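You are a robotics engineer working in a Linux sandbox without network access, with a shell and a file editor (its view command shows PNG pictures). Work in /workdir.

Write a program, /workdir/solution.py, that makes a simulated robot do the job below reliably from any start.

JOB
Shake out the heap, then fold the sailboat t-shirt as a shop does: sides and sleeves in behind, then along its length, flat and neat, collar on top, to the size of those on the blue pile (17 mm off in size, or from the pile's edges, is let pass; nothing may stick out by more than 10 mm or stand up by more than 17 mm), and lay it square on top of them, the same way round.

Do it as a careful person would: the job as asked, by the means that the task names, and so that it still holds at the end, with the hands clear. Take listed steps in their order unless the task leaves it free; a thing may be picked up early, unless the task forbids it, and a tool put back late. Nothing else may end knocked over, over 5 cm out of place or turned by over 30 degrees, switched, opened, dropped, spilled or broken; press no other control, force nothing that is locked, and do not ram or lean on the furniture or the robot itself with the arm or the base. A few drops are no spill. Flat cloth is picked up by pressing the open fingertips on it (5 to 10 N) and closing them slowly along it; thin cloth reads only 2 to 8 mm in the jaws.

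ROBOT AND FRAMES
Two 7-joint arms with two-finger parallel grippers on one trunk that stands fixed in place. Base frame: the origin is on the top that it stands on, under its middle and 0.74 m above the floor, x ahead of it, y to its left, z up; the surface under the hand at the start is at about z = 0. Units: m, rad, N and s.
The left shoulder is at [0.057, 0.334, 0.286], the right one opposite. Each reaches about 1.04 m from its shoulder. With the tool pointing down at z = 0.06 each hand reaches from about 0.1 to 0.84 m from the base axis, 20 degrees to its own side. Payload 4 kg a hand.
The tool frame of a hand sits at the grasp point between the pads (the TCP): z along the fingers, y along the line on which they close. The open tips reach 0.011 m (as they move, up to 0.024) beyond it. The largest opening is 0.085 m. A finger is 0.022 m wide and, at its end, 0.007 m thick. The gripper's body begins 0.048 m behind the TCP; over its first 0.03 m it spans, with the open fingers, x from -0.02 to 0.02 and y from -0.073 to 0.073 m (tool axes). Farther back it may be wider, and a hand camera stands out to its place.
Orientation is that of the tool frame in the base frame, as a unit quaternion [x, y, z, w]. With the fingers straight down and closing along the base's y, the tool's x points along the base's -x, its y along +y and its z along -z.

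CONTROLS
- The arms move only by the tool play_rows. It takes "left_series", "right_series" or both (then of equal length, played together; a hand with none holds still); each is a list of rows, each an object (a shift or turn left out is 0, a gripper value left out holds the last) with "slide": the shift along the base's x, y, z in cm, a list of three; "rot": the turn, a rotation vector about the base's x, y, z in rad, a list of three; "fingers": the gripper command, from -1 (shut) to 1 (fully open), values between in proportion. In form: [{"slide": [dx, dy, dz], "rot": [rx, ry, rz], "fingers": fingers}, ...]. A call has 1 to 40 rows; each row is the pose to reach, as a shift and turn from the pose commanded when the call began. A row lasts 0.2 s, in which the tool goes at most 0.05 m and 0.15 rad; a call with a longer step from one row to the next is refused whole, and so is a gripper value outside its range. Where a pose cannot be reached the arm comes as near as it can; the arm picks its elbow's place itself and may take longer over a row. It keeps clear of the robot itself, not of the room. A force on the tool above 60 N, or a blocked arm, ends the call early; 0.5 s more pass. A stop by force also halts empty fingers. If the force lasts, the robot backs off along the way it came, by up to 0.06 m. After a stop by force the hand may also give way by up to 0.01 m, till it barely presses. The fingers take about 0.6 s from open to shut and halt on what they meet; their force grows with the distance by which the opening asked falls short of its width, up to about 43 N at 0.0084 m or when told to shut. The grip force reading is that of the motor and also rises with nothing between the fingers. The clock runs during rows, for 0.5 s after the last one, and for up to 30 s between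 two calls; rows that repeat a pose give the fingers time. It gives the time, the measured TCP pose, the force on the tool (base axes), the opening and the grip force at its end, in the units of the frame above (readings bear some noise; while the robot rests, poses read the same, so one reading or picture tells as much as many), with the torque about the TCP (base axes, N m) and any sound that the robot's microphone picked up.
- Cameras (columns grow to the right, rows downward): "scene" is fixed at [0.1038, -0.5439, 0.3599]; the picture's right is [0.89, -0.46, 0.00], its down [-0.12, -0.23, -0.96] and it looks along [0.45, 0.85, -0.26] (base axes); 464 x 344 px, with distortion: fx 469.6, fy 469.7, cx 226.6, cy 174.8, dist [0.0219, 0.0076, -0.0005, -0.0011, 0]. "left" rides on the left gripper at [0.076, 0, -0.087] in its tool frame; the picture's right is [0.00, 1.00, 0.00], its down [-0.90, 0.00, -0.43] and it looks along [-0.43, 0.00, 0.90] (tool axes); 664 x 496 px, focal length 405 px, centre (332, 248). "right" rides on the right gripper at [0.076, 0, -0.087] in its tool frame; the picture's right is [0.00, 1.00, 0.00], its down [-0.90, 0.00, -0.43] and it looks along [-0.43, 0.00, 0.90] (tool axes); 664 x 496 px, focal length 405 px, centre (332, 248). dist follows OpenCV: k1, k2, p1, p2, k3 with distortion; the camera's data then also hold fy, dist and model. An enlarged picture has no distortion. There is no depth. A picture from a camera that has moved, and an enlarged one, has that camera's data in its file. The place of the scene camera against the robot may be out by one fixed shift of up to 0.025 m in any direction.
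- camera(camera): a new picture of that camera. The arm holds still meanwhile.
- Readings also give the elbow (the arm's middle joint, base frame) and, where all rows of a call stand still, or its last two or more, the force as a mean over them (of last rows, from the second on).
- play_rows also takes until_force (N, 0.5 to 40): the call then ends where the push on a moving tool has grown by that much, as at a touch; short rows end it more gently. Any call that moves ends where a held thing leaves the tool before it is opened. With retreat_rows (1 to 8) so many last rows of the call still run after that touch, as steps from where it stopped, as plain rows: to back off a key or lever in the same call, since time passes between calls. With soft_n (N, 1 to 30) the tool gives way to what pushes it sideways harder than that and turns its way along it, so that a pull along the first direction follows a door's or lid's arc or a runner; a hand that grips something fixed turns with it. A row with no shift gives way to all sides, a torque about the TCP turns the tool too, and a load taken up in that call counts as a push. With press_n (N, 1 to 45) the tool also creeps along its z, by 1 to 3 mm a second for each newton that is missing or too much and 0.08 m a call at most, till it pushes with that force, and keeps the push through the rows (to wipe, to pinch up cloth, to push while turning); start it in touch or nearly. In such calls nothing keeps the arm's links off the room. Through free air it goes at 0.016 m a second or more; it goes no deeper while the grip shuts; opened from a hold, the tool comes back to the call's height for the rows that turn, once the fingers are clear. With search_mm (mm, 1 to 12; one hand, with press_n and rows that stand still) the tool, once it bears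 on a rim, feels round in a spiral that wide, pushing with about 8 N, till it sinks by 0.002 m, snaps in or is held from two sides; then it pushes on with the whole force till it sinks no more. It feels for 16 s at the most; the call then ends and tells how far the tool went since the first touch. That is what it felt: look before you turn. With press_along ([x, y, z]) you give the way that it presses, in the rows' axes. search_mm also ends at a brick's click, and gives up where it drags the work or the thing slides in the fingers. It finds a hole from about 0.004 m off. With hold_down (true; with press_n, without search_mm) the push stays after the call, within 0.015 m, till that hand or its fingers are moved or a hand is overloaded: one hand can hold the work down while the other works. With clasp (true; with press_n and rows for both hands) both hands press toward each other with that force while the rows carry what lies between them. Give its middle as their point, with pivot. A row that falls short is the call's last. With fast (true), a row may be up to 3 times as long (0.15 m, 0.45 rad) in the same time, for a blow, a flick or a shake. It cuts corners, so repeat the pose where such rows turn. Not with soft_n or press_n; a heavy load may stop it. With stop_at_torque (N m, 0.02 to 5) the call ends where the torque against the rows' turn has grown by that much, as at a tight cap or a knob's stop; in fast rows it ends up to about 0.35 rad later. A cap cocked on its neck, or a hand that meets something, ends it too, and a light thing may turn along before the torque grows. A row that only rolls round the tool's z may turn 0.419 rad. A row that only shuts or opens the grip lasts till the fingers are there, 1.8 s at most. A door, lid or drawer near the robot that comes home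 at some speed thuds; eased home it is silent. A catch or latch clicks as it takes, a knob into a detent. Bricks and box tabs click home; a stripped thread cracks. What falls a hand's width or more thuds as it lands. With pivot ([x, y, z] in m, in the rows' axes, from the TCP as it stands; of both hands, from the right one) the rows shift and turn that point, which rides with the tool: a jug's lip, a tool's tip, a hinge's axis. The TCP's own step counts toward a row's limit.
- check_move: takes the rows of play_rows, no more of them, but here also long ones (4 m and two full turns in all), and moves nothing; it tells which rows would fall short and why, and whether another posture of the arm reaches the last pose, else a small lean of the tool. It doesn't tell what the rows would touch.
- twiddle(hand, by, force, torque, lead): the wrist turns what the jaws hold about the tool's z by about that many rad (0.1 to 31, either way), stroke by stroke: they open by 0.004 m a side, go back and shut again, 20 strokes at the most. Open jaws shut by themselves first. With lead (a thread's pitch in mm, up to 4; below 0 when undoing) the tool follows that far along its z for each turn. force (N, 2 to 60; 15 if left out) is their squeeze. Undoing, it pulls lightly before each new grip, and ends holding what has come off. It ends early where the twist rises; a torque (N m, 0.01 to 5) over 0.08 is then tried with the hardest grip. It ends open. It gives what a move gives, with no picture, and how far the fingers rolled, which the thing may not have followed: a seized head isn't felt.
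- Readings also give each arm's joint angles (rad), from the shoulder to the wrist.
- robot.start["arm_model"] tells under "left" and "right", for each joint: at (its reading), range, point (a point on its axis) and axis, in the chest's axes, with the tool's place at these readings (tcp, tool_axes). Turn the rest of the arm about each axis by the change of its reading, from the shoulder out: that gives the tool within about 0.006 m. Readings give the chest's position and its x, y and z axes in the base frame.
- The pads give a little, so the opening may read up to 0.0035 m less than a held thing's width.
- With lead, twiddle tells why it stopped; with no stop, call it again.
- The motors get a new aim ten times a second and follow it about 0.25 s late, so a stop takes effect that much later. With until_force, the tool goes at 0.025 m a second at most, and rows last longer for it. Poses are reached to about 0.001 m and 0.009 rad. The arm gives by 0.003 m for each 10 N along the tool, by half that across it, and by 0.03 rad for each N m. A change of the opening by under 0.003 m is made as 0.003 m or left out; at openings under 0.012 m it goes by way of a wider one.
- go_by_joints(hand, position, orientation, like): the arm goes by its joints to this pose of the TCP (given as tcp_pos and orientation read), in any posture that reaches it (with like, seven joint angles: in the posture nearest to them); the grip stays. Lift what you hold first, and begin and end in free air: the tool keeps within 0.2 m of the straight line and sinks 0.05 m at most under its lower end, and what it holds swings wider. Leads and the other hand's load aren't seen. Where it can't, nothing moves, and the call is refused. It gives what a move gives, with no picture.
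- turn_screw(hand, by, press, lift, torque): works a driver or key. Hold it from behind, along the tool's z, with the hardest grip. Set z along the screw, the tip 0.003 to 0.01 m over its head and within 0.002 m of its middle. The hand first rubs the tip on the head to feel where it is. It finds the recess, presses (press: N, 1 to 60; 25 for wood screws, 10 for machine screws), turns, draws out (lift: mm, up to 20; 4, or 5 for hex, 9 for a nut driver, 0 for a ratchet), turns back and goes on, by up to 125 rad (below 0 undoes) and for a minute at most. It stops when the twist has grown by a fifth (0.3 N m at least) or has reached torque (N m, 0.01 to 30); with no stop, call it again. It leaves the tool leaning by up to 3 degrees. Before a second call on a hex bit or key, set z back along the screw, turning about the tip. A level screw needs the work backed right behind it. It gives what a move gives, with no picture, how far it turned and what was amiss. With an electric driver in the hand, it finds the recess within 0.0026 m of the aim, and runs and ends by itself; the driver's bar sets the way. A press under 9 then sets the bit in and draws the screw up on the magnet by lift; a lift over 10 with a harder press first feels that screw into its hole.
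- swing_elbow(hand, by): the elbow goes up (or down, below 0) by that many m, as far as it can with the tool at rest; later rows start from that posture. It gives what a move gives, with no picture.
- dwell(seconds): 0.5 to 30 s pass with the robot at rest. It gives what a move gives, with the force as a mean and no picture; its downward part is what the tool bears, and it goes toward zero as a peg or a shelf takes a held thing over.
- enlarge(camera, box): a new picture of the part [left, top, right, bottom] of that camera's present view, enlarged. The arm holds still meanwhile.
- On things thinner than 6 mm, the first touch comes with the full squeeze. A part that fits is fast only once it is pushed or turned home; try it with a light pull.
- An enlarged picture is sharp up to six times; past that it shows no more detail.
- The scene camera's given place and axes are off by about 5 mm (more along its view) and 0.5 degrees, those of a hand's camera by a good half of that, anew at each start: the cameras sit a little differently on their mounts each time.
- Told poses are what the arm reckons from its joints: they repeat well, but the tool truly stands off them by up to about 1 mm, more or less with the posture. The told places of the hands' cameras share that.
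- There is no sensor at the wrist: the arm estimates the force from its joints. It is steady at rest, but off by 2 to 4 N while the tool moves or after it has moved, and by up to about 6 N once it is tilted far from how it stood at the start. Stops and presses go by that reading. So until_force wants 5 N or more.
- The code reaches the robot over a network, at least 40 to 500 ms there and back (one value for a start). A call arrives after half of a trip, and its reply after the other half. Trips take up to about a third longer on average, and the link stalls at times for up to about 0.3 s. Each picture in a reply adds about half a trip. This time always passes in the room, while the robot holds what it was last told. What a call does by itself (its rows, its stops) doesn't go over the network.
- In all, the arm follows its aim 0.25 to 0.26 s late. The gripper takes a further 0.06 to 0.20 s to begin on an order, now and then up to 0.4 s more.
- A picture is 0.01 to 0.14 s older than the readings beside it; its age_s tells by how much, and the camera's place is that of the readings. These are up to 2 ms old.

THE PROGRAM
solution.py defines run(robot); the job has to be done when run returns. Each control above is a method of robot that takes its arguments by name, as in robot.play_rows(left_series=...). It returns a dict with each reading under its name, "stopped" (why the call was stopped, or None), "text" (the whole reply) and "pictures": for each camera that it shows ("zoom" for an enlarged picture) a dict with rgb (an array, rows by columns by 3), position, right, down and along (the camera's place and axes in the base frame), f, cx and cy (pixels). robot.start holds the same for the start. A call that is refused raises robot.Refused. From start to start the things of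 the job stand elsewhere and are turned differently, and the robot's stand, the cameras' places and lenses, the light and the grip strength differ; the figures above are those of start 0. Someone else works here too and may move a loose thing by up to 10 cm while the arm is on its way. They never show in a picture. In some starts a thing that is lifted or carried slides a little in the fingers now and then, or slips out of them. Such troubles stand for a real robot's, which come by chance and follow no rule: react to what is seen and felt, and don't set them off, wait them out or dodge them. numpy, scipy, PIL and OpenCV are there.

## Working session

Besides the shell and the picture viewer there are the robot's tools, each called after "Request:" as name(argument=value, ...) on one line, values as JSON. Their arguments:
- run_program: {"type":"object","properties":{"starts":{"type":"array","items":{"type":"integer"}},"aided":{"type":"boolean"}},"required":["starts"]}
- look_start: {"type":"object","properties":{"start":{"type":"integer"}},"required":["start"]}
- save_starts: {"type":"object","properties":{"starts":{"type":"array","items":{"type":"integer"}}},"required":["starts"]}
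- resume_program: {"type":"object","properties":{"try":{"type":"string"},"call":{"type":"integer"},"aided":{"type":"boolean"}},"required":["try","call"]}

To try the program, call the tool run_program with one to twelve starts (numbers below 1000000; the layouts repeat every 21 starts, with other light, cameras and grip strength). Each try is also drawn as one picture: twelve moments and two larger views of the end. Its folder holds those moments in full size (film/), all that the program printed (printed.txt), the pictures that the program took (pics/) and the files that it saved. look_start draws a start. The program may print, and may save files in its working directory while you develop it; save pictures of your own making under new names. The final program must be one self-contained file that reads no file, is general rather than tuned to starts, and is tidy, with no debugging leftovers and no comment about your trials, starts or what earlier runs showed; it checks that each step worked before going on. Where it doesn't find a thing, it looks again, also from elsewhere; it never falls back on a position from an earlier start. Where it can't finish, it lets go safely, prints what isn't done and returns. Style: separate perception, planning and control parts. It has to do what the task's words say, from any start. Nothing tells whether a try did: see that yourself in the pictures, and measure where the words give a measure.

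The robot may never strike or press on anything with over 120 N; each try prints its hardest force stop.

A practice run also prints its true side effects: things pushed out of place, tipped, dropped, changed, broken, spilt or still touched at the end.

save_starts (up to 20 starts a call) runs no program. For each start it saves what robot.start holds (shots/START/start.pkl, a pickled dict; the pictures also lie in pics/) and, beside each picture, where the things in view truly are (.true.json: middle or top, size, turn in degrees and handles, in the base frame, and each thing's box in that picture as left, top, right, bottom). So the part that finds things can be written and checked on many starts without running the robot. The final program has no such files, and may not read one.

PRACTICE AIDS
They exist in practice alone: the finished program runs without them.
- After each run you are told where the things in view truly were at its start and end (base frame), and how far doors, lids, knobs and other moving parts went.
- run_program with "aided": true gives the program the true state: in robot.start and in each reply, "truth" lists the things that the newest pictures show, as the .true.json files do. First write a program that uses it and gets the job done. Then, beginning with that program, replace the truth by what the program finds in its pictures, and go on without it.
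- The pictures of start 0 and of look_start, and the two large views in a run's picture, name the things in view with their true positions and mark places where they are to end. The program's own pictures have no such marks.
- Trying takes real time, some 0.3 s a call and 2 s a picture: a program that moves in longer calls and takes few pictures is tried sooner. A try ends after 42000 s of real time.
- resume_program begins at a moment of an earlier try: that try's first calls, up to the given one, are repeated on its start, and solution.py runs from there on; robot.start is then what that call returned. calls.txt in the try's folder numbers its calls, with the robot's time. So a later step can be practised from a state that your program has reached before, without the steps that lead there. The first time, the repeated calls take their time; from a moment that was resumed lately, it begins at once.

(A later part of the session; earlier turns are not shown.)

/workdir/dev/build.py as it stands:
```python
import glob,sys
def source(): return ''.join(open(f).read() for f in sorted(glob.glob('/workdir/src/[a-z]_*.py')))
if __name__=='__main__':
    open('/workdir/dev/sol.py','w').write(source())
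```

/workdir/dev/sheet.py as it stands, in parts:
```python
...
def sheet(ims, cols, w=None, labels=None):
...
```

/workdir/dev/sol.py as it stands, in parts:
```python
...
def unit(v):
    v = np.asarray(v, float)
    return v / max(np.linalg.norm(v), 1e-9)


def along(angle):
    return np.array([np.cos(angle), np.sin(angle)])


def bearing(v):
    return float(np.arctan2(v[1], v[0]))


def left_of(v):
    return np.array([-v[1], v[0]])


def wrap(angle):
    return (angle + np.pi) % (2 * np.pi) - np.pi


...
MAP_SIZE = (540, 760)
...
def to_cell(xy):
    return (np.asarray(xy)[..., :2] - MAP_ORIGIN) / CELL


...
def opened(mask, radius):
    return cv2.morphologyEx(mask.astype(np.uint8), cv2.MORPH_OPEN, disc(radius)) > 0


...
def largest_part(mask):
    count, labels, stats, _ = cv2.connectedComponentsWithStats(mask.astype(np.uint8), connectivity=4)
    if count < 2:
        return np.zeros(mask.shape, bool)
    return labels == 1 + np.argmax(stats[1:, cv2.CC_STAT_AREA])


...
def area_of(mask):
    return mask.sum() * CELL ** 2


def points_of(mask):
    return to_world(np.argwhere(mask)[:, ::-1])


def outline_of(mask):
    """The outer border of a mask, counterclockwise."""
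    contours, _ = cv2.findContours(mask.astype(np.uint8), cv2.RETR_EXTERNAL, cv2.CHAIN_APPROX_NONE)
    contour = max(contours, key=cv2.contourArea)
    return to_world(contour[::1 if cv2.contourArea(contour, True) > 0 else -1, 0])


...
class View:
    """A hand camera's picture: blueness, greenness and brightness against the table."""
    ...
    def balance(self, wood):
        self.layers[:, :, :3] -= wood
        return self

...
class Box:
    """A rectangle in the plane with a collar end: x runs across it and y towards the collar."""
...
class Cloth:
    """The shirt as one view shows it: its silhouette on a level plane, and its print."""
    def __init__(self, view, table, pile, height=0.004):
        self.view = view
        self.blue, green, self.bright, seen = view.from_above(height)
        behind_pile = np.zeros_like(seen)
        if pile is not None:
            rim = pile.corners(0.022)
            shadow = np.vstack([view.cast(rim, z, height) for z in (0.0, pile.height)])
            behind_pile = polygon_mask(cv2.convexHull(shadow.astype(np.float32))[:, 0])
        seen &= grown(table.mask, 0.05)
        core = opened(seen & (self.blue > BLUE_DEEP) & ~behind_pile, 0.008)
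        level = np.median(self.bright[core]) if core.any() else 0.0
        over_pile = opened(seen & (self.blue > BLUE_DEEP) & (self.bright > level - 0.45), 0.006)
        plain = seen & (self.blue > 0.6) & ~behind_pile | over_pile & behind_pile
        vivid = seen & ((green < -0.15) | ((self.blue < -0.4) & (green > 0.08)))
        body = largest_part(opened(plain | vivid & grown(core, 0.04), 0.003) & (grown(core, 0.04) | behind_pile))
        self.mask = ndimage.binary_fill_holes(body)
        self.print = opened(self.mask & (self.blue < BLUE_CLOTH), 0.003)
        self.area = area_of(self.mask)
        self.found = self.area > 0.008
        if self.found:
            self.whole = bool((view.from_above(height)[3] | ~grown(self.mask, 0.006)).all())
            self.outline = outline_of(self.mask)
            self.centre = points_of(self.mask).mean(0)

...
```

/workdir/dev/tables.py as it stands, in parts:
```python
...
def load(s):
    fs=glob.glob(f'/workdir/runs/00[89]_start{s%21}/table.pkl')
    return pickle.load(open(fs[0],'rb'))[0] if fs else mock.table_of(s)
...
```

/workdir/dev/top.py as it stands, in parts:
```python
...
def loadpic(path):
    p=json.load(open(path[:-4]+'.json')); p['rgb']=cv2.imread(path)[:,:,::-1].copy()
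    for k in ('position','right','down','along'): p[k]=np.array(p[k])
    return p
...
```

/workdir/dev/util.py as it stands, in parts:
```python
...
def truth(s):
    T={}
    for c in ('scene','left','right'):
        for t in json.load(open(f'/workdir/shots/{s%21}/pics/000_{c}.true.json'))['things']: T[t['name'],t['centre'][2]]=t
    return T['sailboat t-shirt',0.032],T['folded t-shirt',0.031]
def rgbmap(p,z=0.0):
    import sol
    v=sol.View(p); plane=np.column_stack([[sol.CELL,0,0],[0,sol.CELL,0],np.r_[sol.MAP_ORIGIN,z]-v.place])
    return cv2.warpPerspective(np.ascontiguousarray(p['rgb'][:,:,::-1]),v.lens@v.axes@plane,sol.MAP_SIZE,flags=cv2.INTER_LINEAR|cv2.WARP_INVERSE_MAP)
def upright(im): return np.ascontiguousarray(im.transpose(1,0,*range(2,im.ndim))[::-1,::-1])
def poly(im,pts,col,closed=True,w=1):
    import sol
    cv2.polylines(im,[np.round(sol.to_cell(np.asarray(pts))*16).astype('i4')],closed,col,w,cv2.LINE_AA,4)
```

View /workdir/view/b.png

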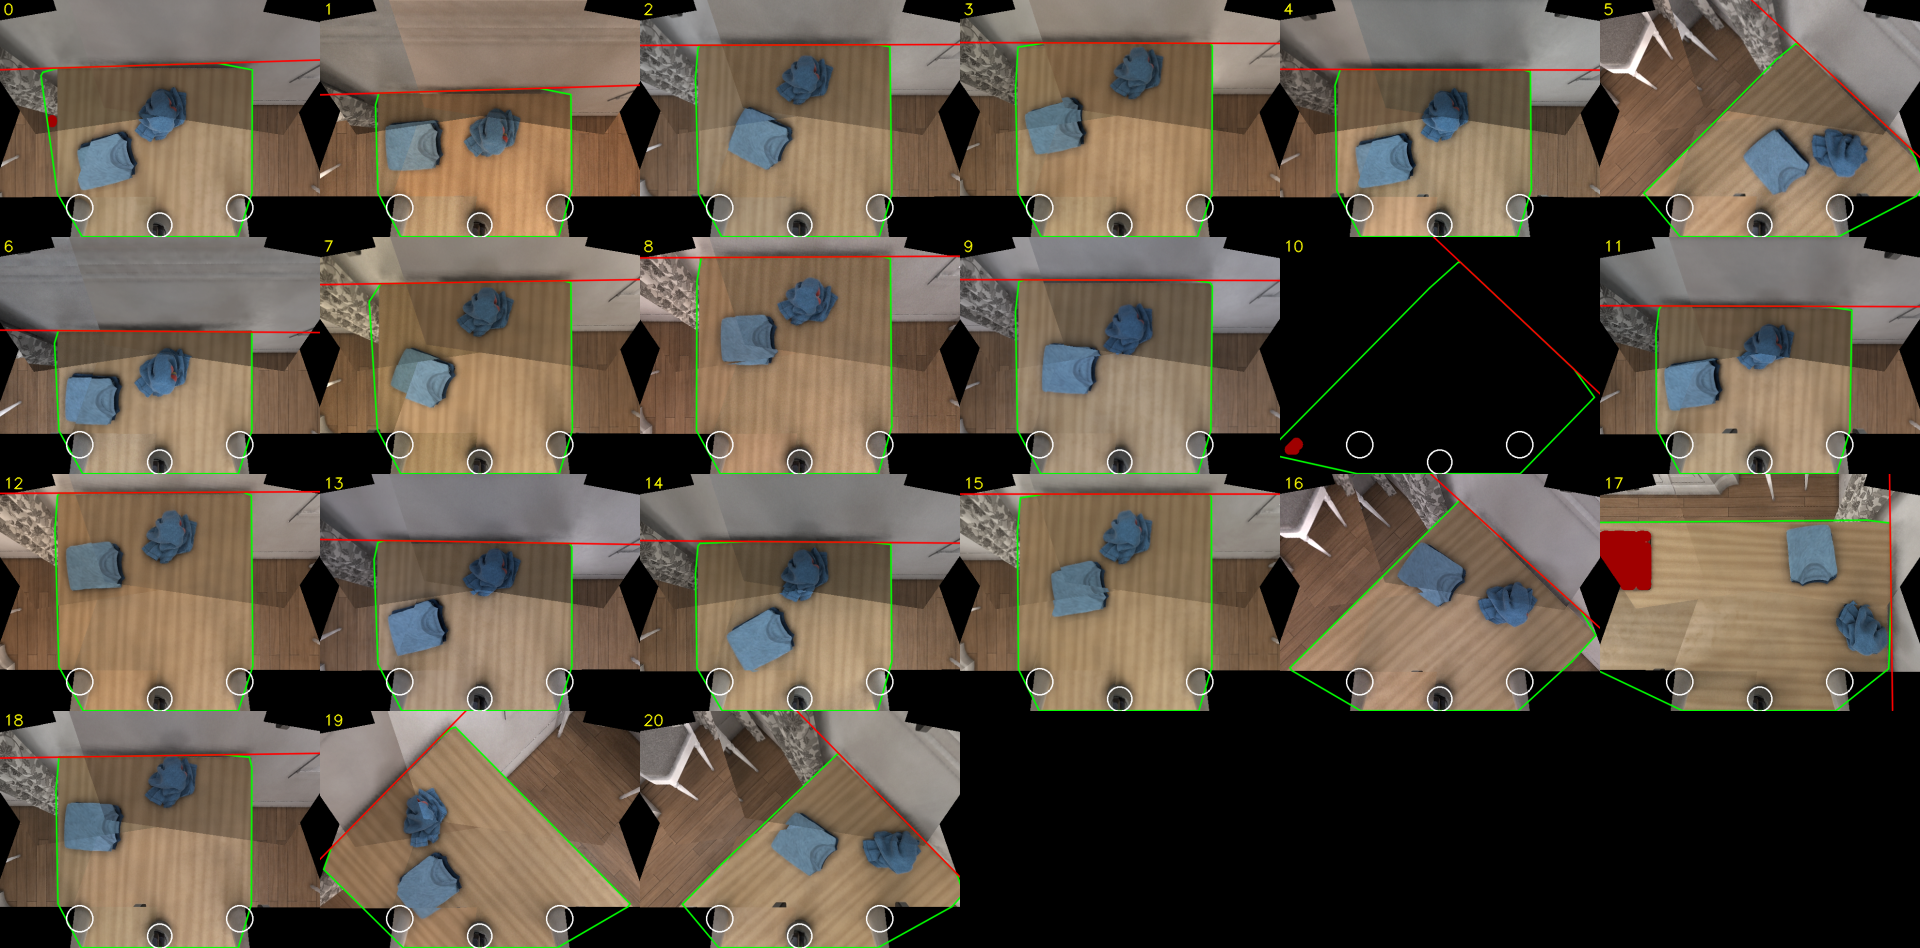

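```bash
cd /workdir && cat >> src/b_perception.py <<'E'


def footprint(cloths):
    """What lies on the table in all views, without the parts that only stand in the way of one."""
    mask = np.ones(MAP_SIZE[::-1], bool)
    for cloth in cloths:
        mask &= cloth.mask | ~cloth.seen
    return largest_part(opened(mask & np.any([cloth.mask for cloth in cloths], axis=0), 0.004))


def far_ends(mask):
    """The two points of a shape that lie farthest apart."""
    border = outline_of(mask)
    distances = np.linalg.norm(border[:, None] - border, axis=-1)
    return border[list(np.unravel_index(np.argmax(distances), distances.shape))]


def spot_near(mask, point, inset):
    """The middle of the cloth around a point of its border, moved to lie inset from that point."""
    cloth = points_of(mask)
    middle = cloth[np.linalg.norm(cloth - point, axis=1) < 0.05].mean(0)
    return point + inset * unit(middle - point)
E
sed -i 's/        seen &= grown(table.mask, 0.05)/        self.seen = seen.copy()\n        seen \&= grown(table.mask, 0.05)/; s/self.whole = bool((view.from_above(height)\[3\] | ~grown(self.mask, 0.006)).all())/self.whole = bool(self.seen[grown(self.mask, 0.006)].all())/' src/b_perception.py
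python3 dev/build.py; cd dev; cat > t10.py <<'E'
import glob,pickle,json,numpy as np,cv2,util
from sol import *
np.set_printoptions(precision=3,suppress=True)
ims=[]
for s in range(21):
    d=glob.glob(f'/workdir/runs/00[89]_start{s}')[0]
    if s==10: continue
    T,wood=pickle.load(open(d+'/table.pkl','rb')); sh,pl=util.truth(s); pile=Box(pl['centre'][:2],np.radians(pl['yaw']+90),0.184,0.223,0.031)
    hands=[l.split("'camera': '")[1].split("'")[0] for l in open(d+'/log.txt') if 'enlarge' in l][2:4]
    fs=sorted(glob.glob(d+'/pics/*zoom.png'))[2:4]
    cl=[Cloth(View(util.loadpic(f)).balance(wood[h]),T,pile) for f,h in zip(fs,hands)]
    m=footprint(cl); ends=far_ends(m); g=np.array([spot_near(m,e,0.024) for e in ends])
    s2,s3=np.array(sh['own_corners'][2][:2]),np.array(sh['own_corners'][3][:2])
    ang=bearing(s3-s2)-np.arctan2(-0.161,0.125); R=np.array([along(ang),left_of(along(ang))])
    gl,gr=s2+np.array([0,-0.014])@R,s3+np.array([0.010,-0.002])@R
    if np.linalg.norm(g[0]-gl)>0.1: g=g[::-1]; ends=ends[::-1]
    print(s,(g[0]-gl)@R.T,(g[1]-gr)@R.T,round(np.linalg.norm(ends[0]-ends[1]),3),[c.whole for c in cl],round(area_of(m),4),np.degrees([wrap(bearing(ends[0]-g[0])-ang),wrap(bearing(ends[1]-g[1])-ang)]).round())
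    im=util.rgbmap(util.loadpic(fs[0]),0.004); util.poly(im,outline_of(m),(0,255,0))
    for p in g: cv2.circle(im,tuple(int(round(v)) for v in to_cell(p)),2,(0,0,255),-1)
    for p in (gl,gr): cv2.circle(im,tuple(int(round(v)) for v in to_cell(p)),1,(0,255,255),-1)
    c=to_cell(np.array(sh['centre'][:2])).astype(int); ims.append(cv2.resize(util.upright(im[c[1]-75:c[1]+75,c[0]-75:c[0]+75]),None,fx=2,fy=2))
cv2.imwrite('../view/a.png',util.sheet(ims,5))
E
python3 t10.py
```

```text
0 [-0.001  0.005] [-0.005  0.008] 0.242 [True, True] 0.0296 [103. -53.]
1 [0.001 0.008] [-0.008  0.004] 0.244 [True, True] 0.0287 [101. -55.]
2 [0.001 0.007] [-0.007  0.006] 0.243 [True, True] 0.0276 [103. -55.]
3 [0.008 0.   ] [-0.003  0.004] 0.238 [True, True] 0.0269 [106. -54.]
4 [0.005 0.005] [-0.006  0.006] 0.239 [True, True] 0.0273 [104. -54.]
5 [0.001 0.004] [-0.006  0.007] 0.241 [True, True] 0.028 [108. -52.]
6 [0.001 0.005] [-0.01   0.002] 0.242 [True, True] 0.0287 [101. -57.]
7 [0.003 0.006] [-0.004  0.004] 0.244 [True, True] 0.0286 [104. -54.]
8 [0.    0.009] [-0.008  0.006] 0.244 [True, True] 0.0282 [105. -54.]
9 [-0.006  0.001] [-0.009  0.004] 0.245 [True, True] 0.0287 [116. -53.]
11 [-0.     0.011] [-0.013  0.005] 0.242 [True, True] 0.0286 [100. -55.]
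12 [-0.001  0.005] [-0.008  0.008] 0.241 [True, True] 0.0279 [106. -52.]
13 [0.001 0.002] [-0.008  0.003] 0.24 [True, True] 0.0282 [101. -57.]
14 [0.005 0.006] [-0.004  0.006] 0.241 [True, True] 0.0283 [104. -53.]
15 [0.007 0.002] [-0.006  0.005] 0.237 [True, True] 0.0276 [105. -53.]
16 [-0.002  0.006] [-0.006  0.003] 0.246 [True, True] 0.0295 [102. -54.]
17 [0.001 0.003] [-0.006  0.   ] 0.244 [True, True] 0.0283 [102. -55.]
18 [-0.     0.007] [-0.009  0.005] 0.244 [True, True] 0.0285 [105. -54.]
19 [-0.002  0.003] [-0.01   0.004] 0.242 [True, True] 0.0287 [105. -57.]
20 [0.002 0.004] [-0.006  0.01 ] 0.237 [True, True] 0.028 [102. -54.]
```

View /workdir/view/a.png

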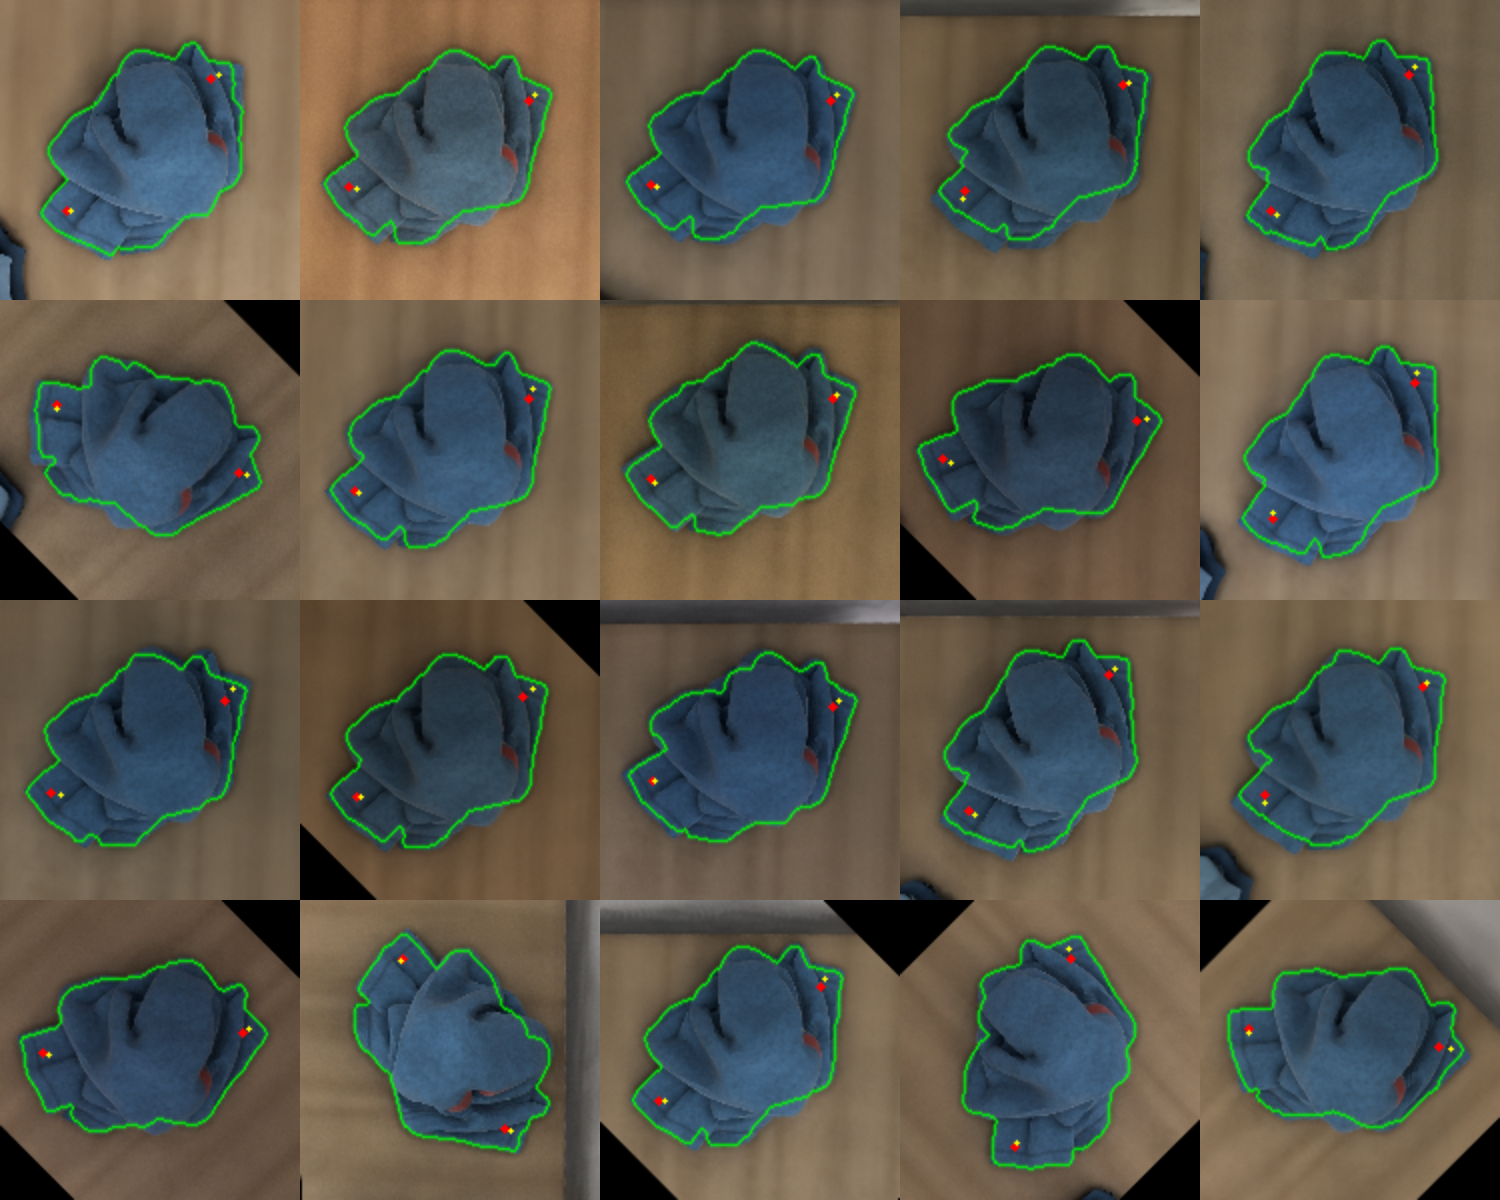

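```bash
cd /workdir && ls src dev && wc -l src/*.py && cat src/a_base.py
```

```text
dev:
__pycache__
build.py
exp1.py
exp2.py
lib0.py
logger.py
mock.py
sheet.py
sol.py
t1.py
t10.py
t2.py
t3.py
t4.py
t5.py
t6.py
t7.py
t8.py
t9.py
tables.py
top.py
topv.py
util.py
xp.py

src:
__pycache__
a_base.py
b_perception.py
c_space.py
e_control.py
f_job.py
  122 src/a_base.py
  304 src/b_perception.py
  172 src/c_space.py
  140 src/e_control.py
   31 src/f_job.py
  769 total
import itertools

import cv2
import numpy as np
from scipy import ndimage, optimize
from scipy.spatial.transform import Rotation

HANDS = ("left", "right")
OTHER = {"left": "right", "right": "left"}
UP = np.array([0.0, 0.0, 1.0])


class Failure(Exception):
    """A step did not work; the text says what."""


def unit(v):
    v = np.asarray(v, float)
    return v / max(np.linalg.norm(v), 1e-9)


def along(angle):
    return np.array([np.cos(angle), np.sin(angle)])


def bearing(v):
    return float(np.arctan2(v[1], v[0]))


def left_of(v):
    return np.array([-v[1], v[0]])


def wrap(angle):
    return (angle + np.pi) % (2 * np.pi) - np.pi


# ----------------------------------------------------------------------------
# The robot's geometry
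#
# A hand's pose is [x, y, z, heading, lean x, lean y]: the place of the shut
# fingertips, the direction in which the hand camera stands out, and the tilt
# (rad) that moves the wrist that way from straight above the tips.
# ----------------------------------------------------------------------------

SHOULDER = {"left": np.array([0.06, 0.33, 0.286]), "right": np.array([0.06, -0.33, 0.286])}
UPPER_ARM, FOREARM, WRIST_TO_TCP, TCP_TO_TIP = 0.4208, 0.3143, 0.3095, 0.024
FULL_OPENING = 0.085
CAMERA_PLACE = np.array([0.076, 0.0, -0.087])
CAMERA_AXES = np.array([[0.0, 1.0, 0.0], [-0.903, 0.0, -0.43], [-0.43, 0.0, 0.903]])
# Balls that cover a hand: x, y, z in the tool frame, and radius.
HAND_BALLS = np.array([
    [0, 0, 0.005, 0.022], [0, 0.035, -0.05, 0.028], [0, -0.035, -0.05, 0.028],
    [0, 0, -0.10, 0.045], [0.078, 0, -0.095, 0.035], [0, 0, -0.16, 0.05],
    [0, 0, -0.235, 0.048], [0, 0, -WRIST_TO_TCP, 0.055]])


def pose(xy, z, heading, lean=(0.0, 0.0)):
    return np.array([xy[0], xy[1], z, heading, lean[0], lean[1]], float)


def tool_frames(poses):
    """TCP positions and orientation matrices of an array of poses."""
    poses = np.atleast_2d(poses)
    c, s, zero = np.cos(poses[:, 3]), np.sin(poses[:, 3]), np.zeros(len(poses))
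    upright = np.stack([c, s, zero, s, -c, zero, zero, zero, zero - 1], 1).reshape(-1, 3, 3)
    axes = Rotation.from_rotvec(np.stack([-poses[:, 5], poses[:, 4], zero], 1)).as_matrix() @ upright
    return poses[:, :3] - TCP_TO_TIP * axes[:, :, 2], axes


def pose_of(tcp, axes, near_heading):
    """The pose of a tool frame, with the heading unwound to lie near the one given."""
    back = -axes[:, 2]
    lean = unit(back[:2]) * np.arccos(np.clip(back[2], -1, 1))
    x_axis = Rotation.from_rotvec([lean[1], -lean[0], 0]).apply(axes[:, 0])
    heading = near_heading + wrap(bearing(x_axis) - near_heading)
    return np.r_[tcp + TCP_TO_TIP * axes[:, 2], heading, lean]


class Postures:
    """An arm's elbow-up postures at an array of poses."""

    def __init__(self, hand, poses):
        poses = np.atleast_2d(poses)
        self.hand, shoulder = hand, SHOULDER[hand]
        self.tcp, self.axes = tool_frames(poses)
        self.wrist = self.tcp - WRIST_TO_TCP * self.axes[:, :, 2]
        reach = self.wrist - shoulder
        span = np.linalg.norm(reach, axis=1)
        self.azimuth = np.arctan2(reach[:, 1], reach[:, 0])
        out = np.stack([np.cos(self.azimuth), np.sin(self.azimuth), 0 * span], 1)
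        spread = np.arccos(np.clip((UPPER_ARM ** 2 + span ** 2 - FOREARM ** 2) / (2 * UPPER_ARM * span), -1, 1))
        self.pitch = np.arccos(reach[:, 2] / span) - spread
        self.bend = np.arccos(np.clip((span ** 2 - UPPER_ARM ** 2 - FOREARM ** 2) / (2 * UPPER_ARM * FOREARM), -1, 1))
        self.elbow = shoulder + UPPER_ARM * (np.sin(self.pitch)[:, None] * out + np.cos(self.pitch)[:, None] * UP)
        slope = (self.pitch + self.bend)[:, None]
        across = np.cross(UP, out)
        forearm = np.stack([np.cos(slope) * out - np.sin(slope) * UP, across,
                            np.sin(slope) * out + np.cos(slope) * UP], 1)
        local = forearm @ self.axes
        self.twist = np.arctan2(local[:, 1, 2], local[:, 0, 2])
        self.flex = np.arccos(np.clip(local[:, 2, 2], -1, 1))
        plain_roll = poses[:, 3] - self.azimuth
        self.roll = plain_roll + wrap(np.arctan2(local[:, 2, 1], local[:, 2, 0]) - plain_roll)
        # Room left to the nearest limit, in metres; a radian counts as 0.2 m.
        self.slack = np.min([span - 0.25, 0.724 - span, 0.2 * (2.0 - self.flex), 0.2 * (self.flex - 0.2),
                             0.2 * (2.85 - np.abs(self.roll)), 0.2 * (2.4 - np.abs(self.azimuth)),
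                             0.2 * (2.0 - np.abs(self.twist)), 0.2 * self.pitch], axis=0)

    def joints(self):
        """Joint angles of the first posture."""
        side = -1 if self.hand == "left" else 1
        return [float(a[0]) for a in (side * self.azimuth, self.pitch, 0 * self.pitch, self.bend,
                                      -side * self.twist, self.flex, side * self.roll)]

    def balls(self):
        """Centres (pose, ball, xyz) and radii of balls that cover the hand, then the arm."""
        hand = self.tcp[:, None] + np.einsum("nij,kj->nki", self.axes, HAND_BALLS[:, :3])
        shoulder = SHOULDER[self.hand]
        arm = [self.wrist + t * (self.elbow - self.wrist) for t in (0.25, 0.5, 0.75, 1.0)]
        arm += [shoulder + t * (self.elbow - shoulder) for t in (0.75, 0.5, 0.25)]
        return np.concatenate([hand, np.stack(arm, 1)], 1), np.r_[HAND_BALLS[:, 3], [0.055] * len(arm)]
```

```bash
cd /workdir && cat src/b_perception.py
```

```text
# ----------------------------------------------------------------------------
# Perception
#
# Pictures are redrawn as maps seen from straight above, and colours are read
# as log ratios against the table's wood, which takes out light and colour cast.
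# ----------------------------------------------------------------------------

CELL = 0.002
MAP_ORIGIN = np.array([-0.06, -0.76])
MAP_SIZE = (540, 760)
BLUE_GREY, BLUE_CLOTH, BLUE_DEEP = 0.27, 0.68, 0.97


def to_cell(xy):
    return (np.asarray(xy)[..., :2] - MAP_ORIGIN) / CELL


def to_world(cell):
    return np.asarray(cell) * CELL + MAP_ORIGIN


def disc(radius):
    n = 2 * int(round(radius / CELL)) + 1
    return cv2.getStructuringElement(cv2.MORPH_ELLIPSE, (n, n))


def opened(mask, radius):
    return cv2.morphologyEx(mask.astype(np.uint8), cv2.MORPH_OPEN, disc(radius)) > 0


def closed(mask, radius):
    return cv2.morphologyEx(mask.astype(np.uint8), cv2.MORPH_CLOSE, disc(radius)) > 0


def grown(mask, radius):
    return cv2.dilate(mask.astype(np.uint8), disc(radius)) > 0


def largest_part(mask):
    count, labels, stats, _ = cv2.connectedComponentsWithStats(mask.astype(np.uint8), connectivity=4)
    if count < 2:
        return np.zeros(mask.shape, bool)
    return labels == 1 + np.argmax(stats[1:, cv2.CC_STAT_AREA])


def polygon_mask(points):
    mask = np.zeros(MAP_SIZE[::-1], np.uint8)
    cv2.fillPoly(mask, [np.round(to_cell(points) * 16).astype(np.int32)], 1, shift=4)
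    return mask > 0


def area_of(mask):
    return mask.sum() * CELL ** 2


def points_of(mask):
    return to_world(np.argwhere(mask)[:, ::-1])


def outline_of(mask):
    """The outer border of a mask, counterclockwise."""
    contours, _ = cv2.findContours(mask.astype(np.uint8), cv2.RETR_EXTERNAL, cv2.CHAIN_APPROX_NONE)
    contour = max(contours, key=cv2.contourArea)
    return to_world(contour[::1 if cv2.contourArea(contour, True) > 0 else -1, 0])


def read_map(values, xy):
    """A map's values at points, interpolated."""
    cell = to_cell(xy)
    return ndimage.map_coordinates(values.astype(np.float32, copy=False), [cell[..., 1], cell[..., 0]], order=1)


def clear_of_fingers(x, y):
    """Whether a hand camera's ray (right and down, per unit depth) passes the open fingers."""
    return (y < 0.16) | ((np.abs(x) < 0.28) & (y < 0.55))


class View:
    """A hand camera's picture: blueness, greenness and brightness against the table."""

    def __init__(self, picture):
        self.f, self.centre = picture["f"], np.array([picture["cx"], picture["cy"]])
        self.place = np.array(picture["position"], float)
        self.axes = np.array([picture["right"], picture["down"], picture["along"]], float)
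        self.lens = np.array([[self.f, 0, self.centre[0]], [0, picture.get("fy", self.f), self.centre[1]], [0, 0, 1]])
        rgb = np.asarray(picture["rgb"], np.float32)
        if picture.get("dist") is not None:
            rgb = cv2.undistort(rgb, self.lens, np.array(picture["dist"], float))
        red, green, blue = cv2.split(np.log(cv2.GaussianBlur(rgb, (0, 0), 0.8) + 1))
        rows, columns = np.indices(red.shape)
        free = clear_of_fingers((columns - self.centre[0]) / self.f, (rows - self.centre[1]) / self.f)
        self.layers = np.dstack([blue - red, green - 0.6 * red - 0.4 * blue, green, free]).astype(np.float32)

    def wood_colour(self):
        """The colour of the table between the arms, or None if too little of it shows."""
        blue, green, bright, seen = self.from_above()
        near = seen & polygon_mask(np.array([[0.07, -0.25], [0.33, -0.25], [0.33, 0.25], [0.07, 0.25]]))
        if area_of(near) < 0.02:
            return None
        near &= blue < np.percentile(blue[near], 10) + 0.15
        return np.array([np.median(layer[near]) for layer in (blue, green, bright)], np.float32)

    def balance(self, wood):
        self.layers[:, :, :3] -= wood
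        return self

    def pixels(self, xyz):
        p = (np.asarray(xyz) - self.place) @ self.axes.T @ self.lens.T
        return p[..., :2] / p[..., 2:]

    def from_above(self, height=0.0):
        """Maps of blueness, greenness, brightness and what is in view, for a level plane."""
        plane = np.column_stack([[CELL, 0, 0], [0, CELL, 0], np.r_[MAP_ORIGIN, height] - self.place])
        layers = self.layers
        step = self.f * CELL / (self.place[2] - height)
        if step > 1.8:
            layers = cv2.GaussianBlur(layers, (0, 0), 0.35 * step)
        maps = cv2.warpPerspective(layers, self.lens @ self.axes @ plane, MAP_SIZE,
                                   flags=cv2.INTER_LINEAR | cv2.WARP_INVERSE_MAP)
        blue, green, bright, seen = cv2.split(maps)
        return blue, green, bright, seen > 0.99

    def cast(self, xy, height, onto=0.0):
        """Where points at a height appear in the map of another plane."""
        return self.place[:2] + (xy - self.place[:2]) * (self.place[2] - onto) / (self.place[2] - height)


class Table:
    """The table top: its edges, which of them have a wall behind, and what else lies on it."""

    def __init__(self, views):
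        votes = {kind: np.zeros(MAP_SIZE[::-1], np.int16) for kind in ("wood", "cloth", "grey", "other")}
        for view in views:
            blue, green, _, seen = view.from_above()
            wood = (blue < BLUE_GREY) & (cv2.GaussianBlur(green, (0, 0), 2) > -0.028)
            grey = (blue >= BLUE_GREY) & (blue < BLUE_CLOTH)
            cloth = blue >= BLUE_CLOTH
            for kind, mask in (("wood", wood), ("cloth", cloth), ("grey", grey), ("other", ~(wood | grey | cloth))):
                votes[kind] += mask & seen
        wood = opened(votes["wood"] > votes["other"], 0.012)
        top = largest_part(wood | grown(opened(votes["cloth"] > 0, 0.012), 0.01)) & wood
        if area_of(top) < 0.1:
            raise Failure("the table was not found")
        hull = cv2.convexHull(to_cell(outline_of(closed(top, 0.03) | top)).astype(np.float32))
        hull = cv2.convexHull(np.vstack([hull[:, 0], to_cell(points_of(top)[::50])]).astype(np.float32))
        self.corners = to_world(cv2.approxPolyDP(hull, 0.006 / CELL, True)[:, 0].astype(float))
        self.mask = polygon_mask(self.corners)
        self.clutter = opened(self.mask & (votes["other"] > votes["wood"] + votes["cloth"]), 0.02)
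        edges, walls = [], []
        for a, b in zip(self.corners, np.roll(self.corners, -1, 0)):
            outward = -left_of(unit(b - a))
            edges.append(np.r_[outward, outward @ a])
            beyond = np.linspace(a, b, 40) + 0.04 * outward
            grey, other = (read_map(votes[kind], beyond).sum() for kind in ("grey", "other"))
            if np.linalg.norm(b - a) > 0.3 and outward[0] > -0.5 and grey > 2 * other + 15:
                walls.append(edges[-1])
        self.edges, self.walls = np.array(edges), np.array(walls).reshape(-1, 3)

    def inside(self, xy):
        """Distance of points from the nearest edge, negative off the table."""
        return np.min(self.edges[:, 2] - xy[..., :2] @ self.edges[:, :2].T, axis=-1)

    def from_walls(self, xy):
        return np.min(self.walls[:, 2] - xy[..., :2] @ self.walls[:, :2].T, axis=-1, initial=1.0)


class Box:
    """A rectangle in the plane with a collar end: x runs across it and y towards the collar."""

    def __init__(self, centre, angle, width, length, height=0.0):
        self.centre, self.angle = np.asarray(centre, float), angle
        self.width, self.length, self.height = width, length, height
        self.up = along(angle)
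        self.right = -left_of(self.up)

    def at(self, x, y):
        return self.centre + np.multiply.outer(x, self.right) + np.multiply.outer(y, self.up)

    def local(self, xy):
        d = np.asarray(xy)[..., :2] - self.centre
        return np.stack([d @ self.right, d @ self.up], -1)

    def corners(self, margin=0.0):
        x, y = self.width / 2 + margin, self.length / 2 + margin
        return self.at(np.array([x, -x, -x, x]), np.array([y, y, -y, -y]))

    def distance(self, xy):
        """Distance of points from the rectangle, negative within it."""
        d = np.abs(self.local(xy)) - [self.width / 2, self.length / 2]
        return np.linalg.norm(np.maximum(d, 0), axis=-1) + np.minimum(d.max(-1), 0)


def fit_box(mask, near_angle):
    """The rectangle round a folded shirt, with its axis midway between the two long sides."""
    border, angle = outline_of(mask), near_angle
    for _ in range(3):
        box = Box(border.mean(0), angle, 0, 0)
        x, y = box.local(border).T
        middle = np.abs(y - (y.max() + y.min()) / 2) < 0.33 * np.ptp(y)
        slopes = [np.polyfit(y[middle & side], x[middle & side], 1)[0] for side in (x < 0, x > 0)]
        angle -= np.arctan(np.mean(slopes))
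    box = Box(box.centre, angle, 0, 0)
    local = box.local(border)
    low, high = local.min(0) - CELL / 2, local.max(0) + CELL / 2
    return Box(box.at(*(low + high) / 2), angle, *(high - low))


def pile_top(view, height):
    """The pale shirt on top of the pile, and whether all of it is in view."""
    blue, _, bright, seen = view.from_above(height)
    pale = seen & (blue > BLUE_CLOTH) & (blue < BLUE_DEEP)
    core = largest_part(opened(pale, 0.012))
    if area_of(core) < 0.008:
        return core, False, seen
    edge = seen & (blue > 0.45) & (blue < BLUE_DEEP) & (bright > np.median(bright[core]) - 0.4)
    top = ndimage.binary_fill_holes(largest_part(opened(edge & grown(core, 0.012), 0.004)))
    return top, bool(seen[grown(top, 0.006)].all()), seen


def pile_height(views):
    """The height at which the pile's top lies at one place in all views, or None."""
    tops = [(view, outline_of(top)) for view in views for top, whole, _ in [pile_top(view, 0.0)] if whole]
    if len(tops) < 2 or np.ptp([view.place[:2] for view, _ in tops], axis=0).max() < 0.15:
        return None
    heights = np.arange(0.0, 0.15, 0.001)
    middles = [(view, (border.min(0) + border.max(0)) / 2) for view, border in tops]
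    scatter = [np.var([view.cast(middle, 0.0, h) for view, middle in middles], axis=0).sum() for h in heights]
    return float(heights[np.argmin(scatter)])


def find_pile(views, height):
    """The top shirt of the pile as a Box, from the view most nearly above it; None if none shows it whole."""
    found = []
    for view in views:
        top, whole, _ = pile_top(view, height)
        if whole and area_of(top) > 0.015:
            found.append((np.linalg.norm(points_of(top).mean(0) - view.place[:2]), top))
    if not found:
        return None
    top = min(found, key=lambda item: item[0])[1]
    _, sides, degrees = cv2.minAreaRect(to_cell(outline_of(top)).astype(np.float32))
    box = fit_box(top, np.radians(degrees + (90 if sides[0] < sides[1] else 0)))
    y = box.local(points_of(top))[:, 1]
    collar_ahead = np.sum(y > box.length / 2 - 0.02) < np.sum(y < 0.02 - box.length / 2)
    return Box(box.centre, wrap(box.angle + (0 if collar_ahead else np.pi)), box.width, box.length, height)


class Cloth:
    """The shirt as one view shows it: its silhouette on a level plane, and its print."""

    def __init__(self, view, table, pile, height=0.004):
        self.view = view
        self.blue, green, self.bright, seen = view.from_above(height)
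        behind_pile = np.zeros_like(seen)
        if pile is not None:
            rim = pile.corners(0.022)
            shadow = np.vstack([view.cast(rim, z, height) for z in (0.0, pile.height)])
            behind_pile = polygon_mask(cv2.convexHull(shadow.astype(np.float32))[:, 0])
        self.seen = seen.copy()
        seen &= grown(table.mask, 0.05)
        core = opened(seen & (self.blue > BLUE_DEEP) & ~behind_pile, 0.008)
        level = np.median(self.bright[core]) if core.any() else 0.0
        over_pile = opened(seen & (self.blue > BLUE_DEEP) & (self.bright > level - 0.45), 0.006)
        plain = seen & (self.blue > 0.6) & ~behind_pile | over_pile & behind_pile
        vivid = seen & ((green < -0.15) | ((self.blue < -0.4) & (green > 0.08)))
        body = largest_part(opened(plain | vivid & grown(core, 0.04), 0.003) & (grown(core, 0.04) | behind_pile))
        self.mask = ndimage.binary_fill_holes(body)
        self.print = opened(self.mask & (self.blue < BLUE_CLOTH), 0.003)
        self.area = area_of(self.mask)
        self.found = self.area > 0.008
        if self.found:
            self.whole = bool(self.seen[grown(self.mask, 0.006)].all())
            self.outline = outline_of(self.mask)
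            self.centre = points_of(self.mask).mean(0)

    def edge(self, start, direction, farthest=0.4):
        """How far the cloth reaches from a point on it in a direction."""
        steps = np.arange(0, farthest, 0.001)
        off = np.flatnonzero(read_map(self.mask, start + steps[:, None] * direction) < 0.5)
        return steps[off[0]] if len(off) else farthest


def footprint(cloths):
    """What lies on the table in all views, without the parts that only stand in the way of one."""
    mask = np.ones(MAP_SIZE[::-1], bool)
    for cloth in cloths:
        mask &= cloth.mask | ~cloth.seen
    return largest_part(opened(mask & np.any([cloth.mask for cloth in cloths], axis=0), 0.004))


def far_ends(mask):
    """The two points of a shape that lie farthest apart."""
    border = outline_of(mask)
    distances = np.linalg.norm(border[:, None] - border, axis=-1)
    return border[list(np.unravel_index(np.argmax(distances), distances.shape))]


def spot_near(mask, point, inset):
    """The middle of the cloth around a point of its border, moved to lie inset from that point."""
    cloth = points_of(mask)
    middle = cloth[np.linalg.norm(cloth - point, axis=1) < 0.05].mean(0)
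    return point + inset * unit(middle - point)
```

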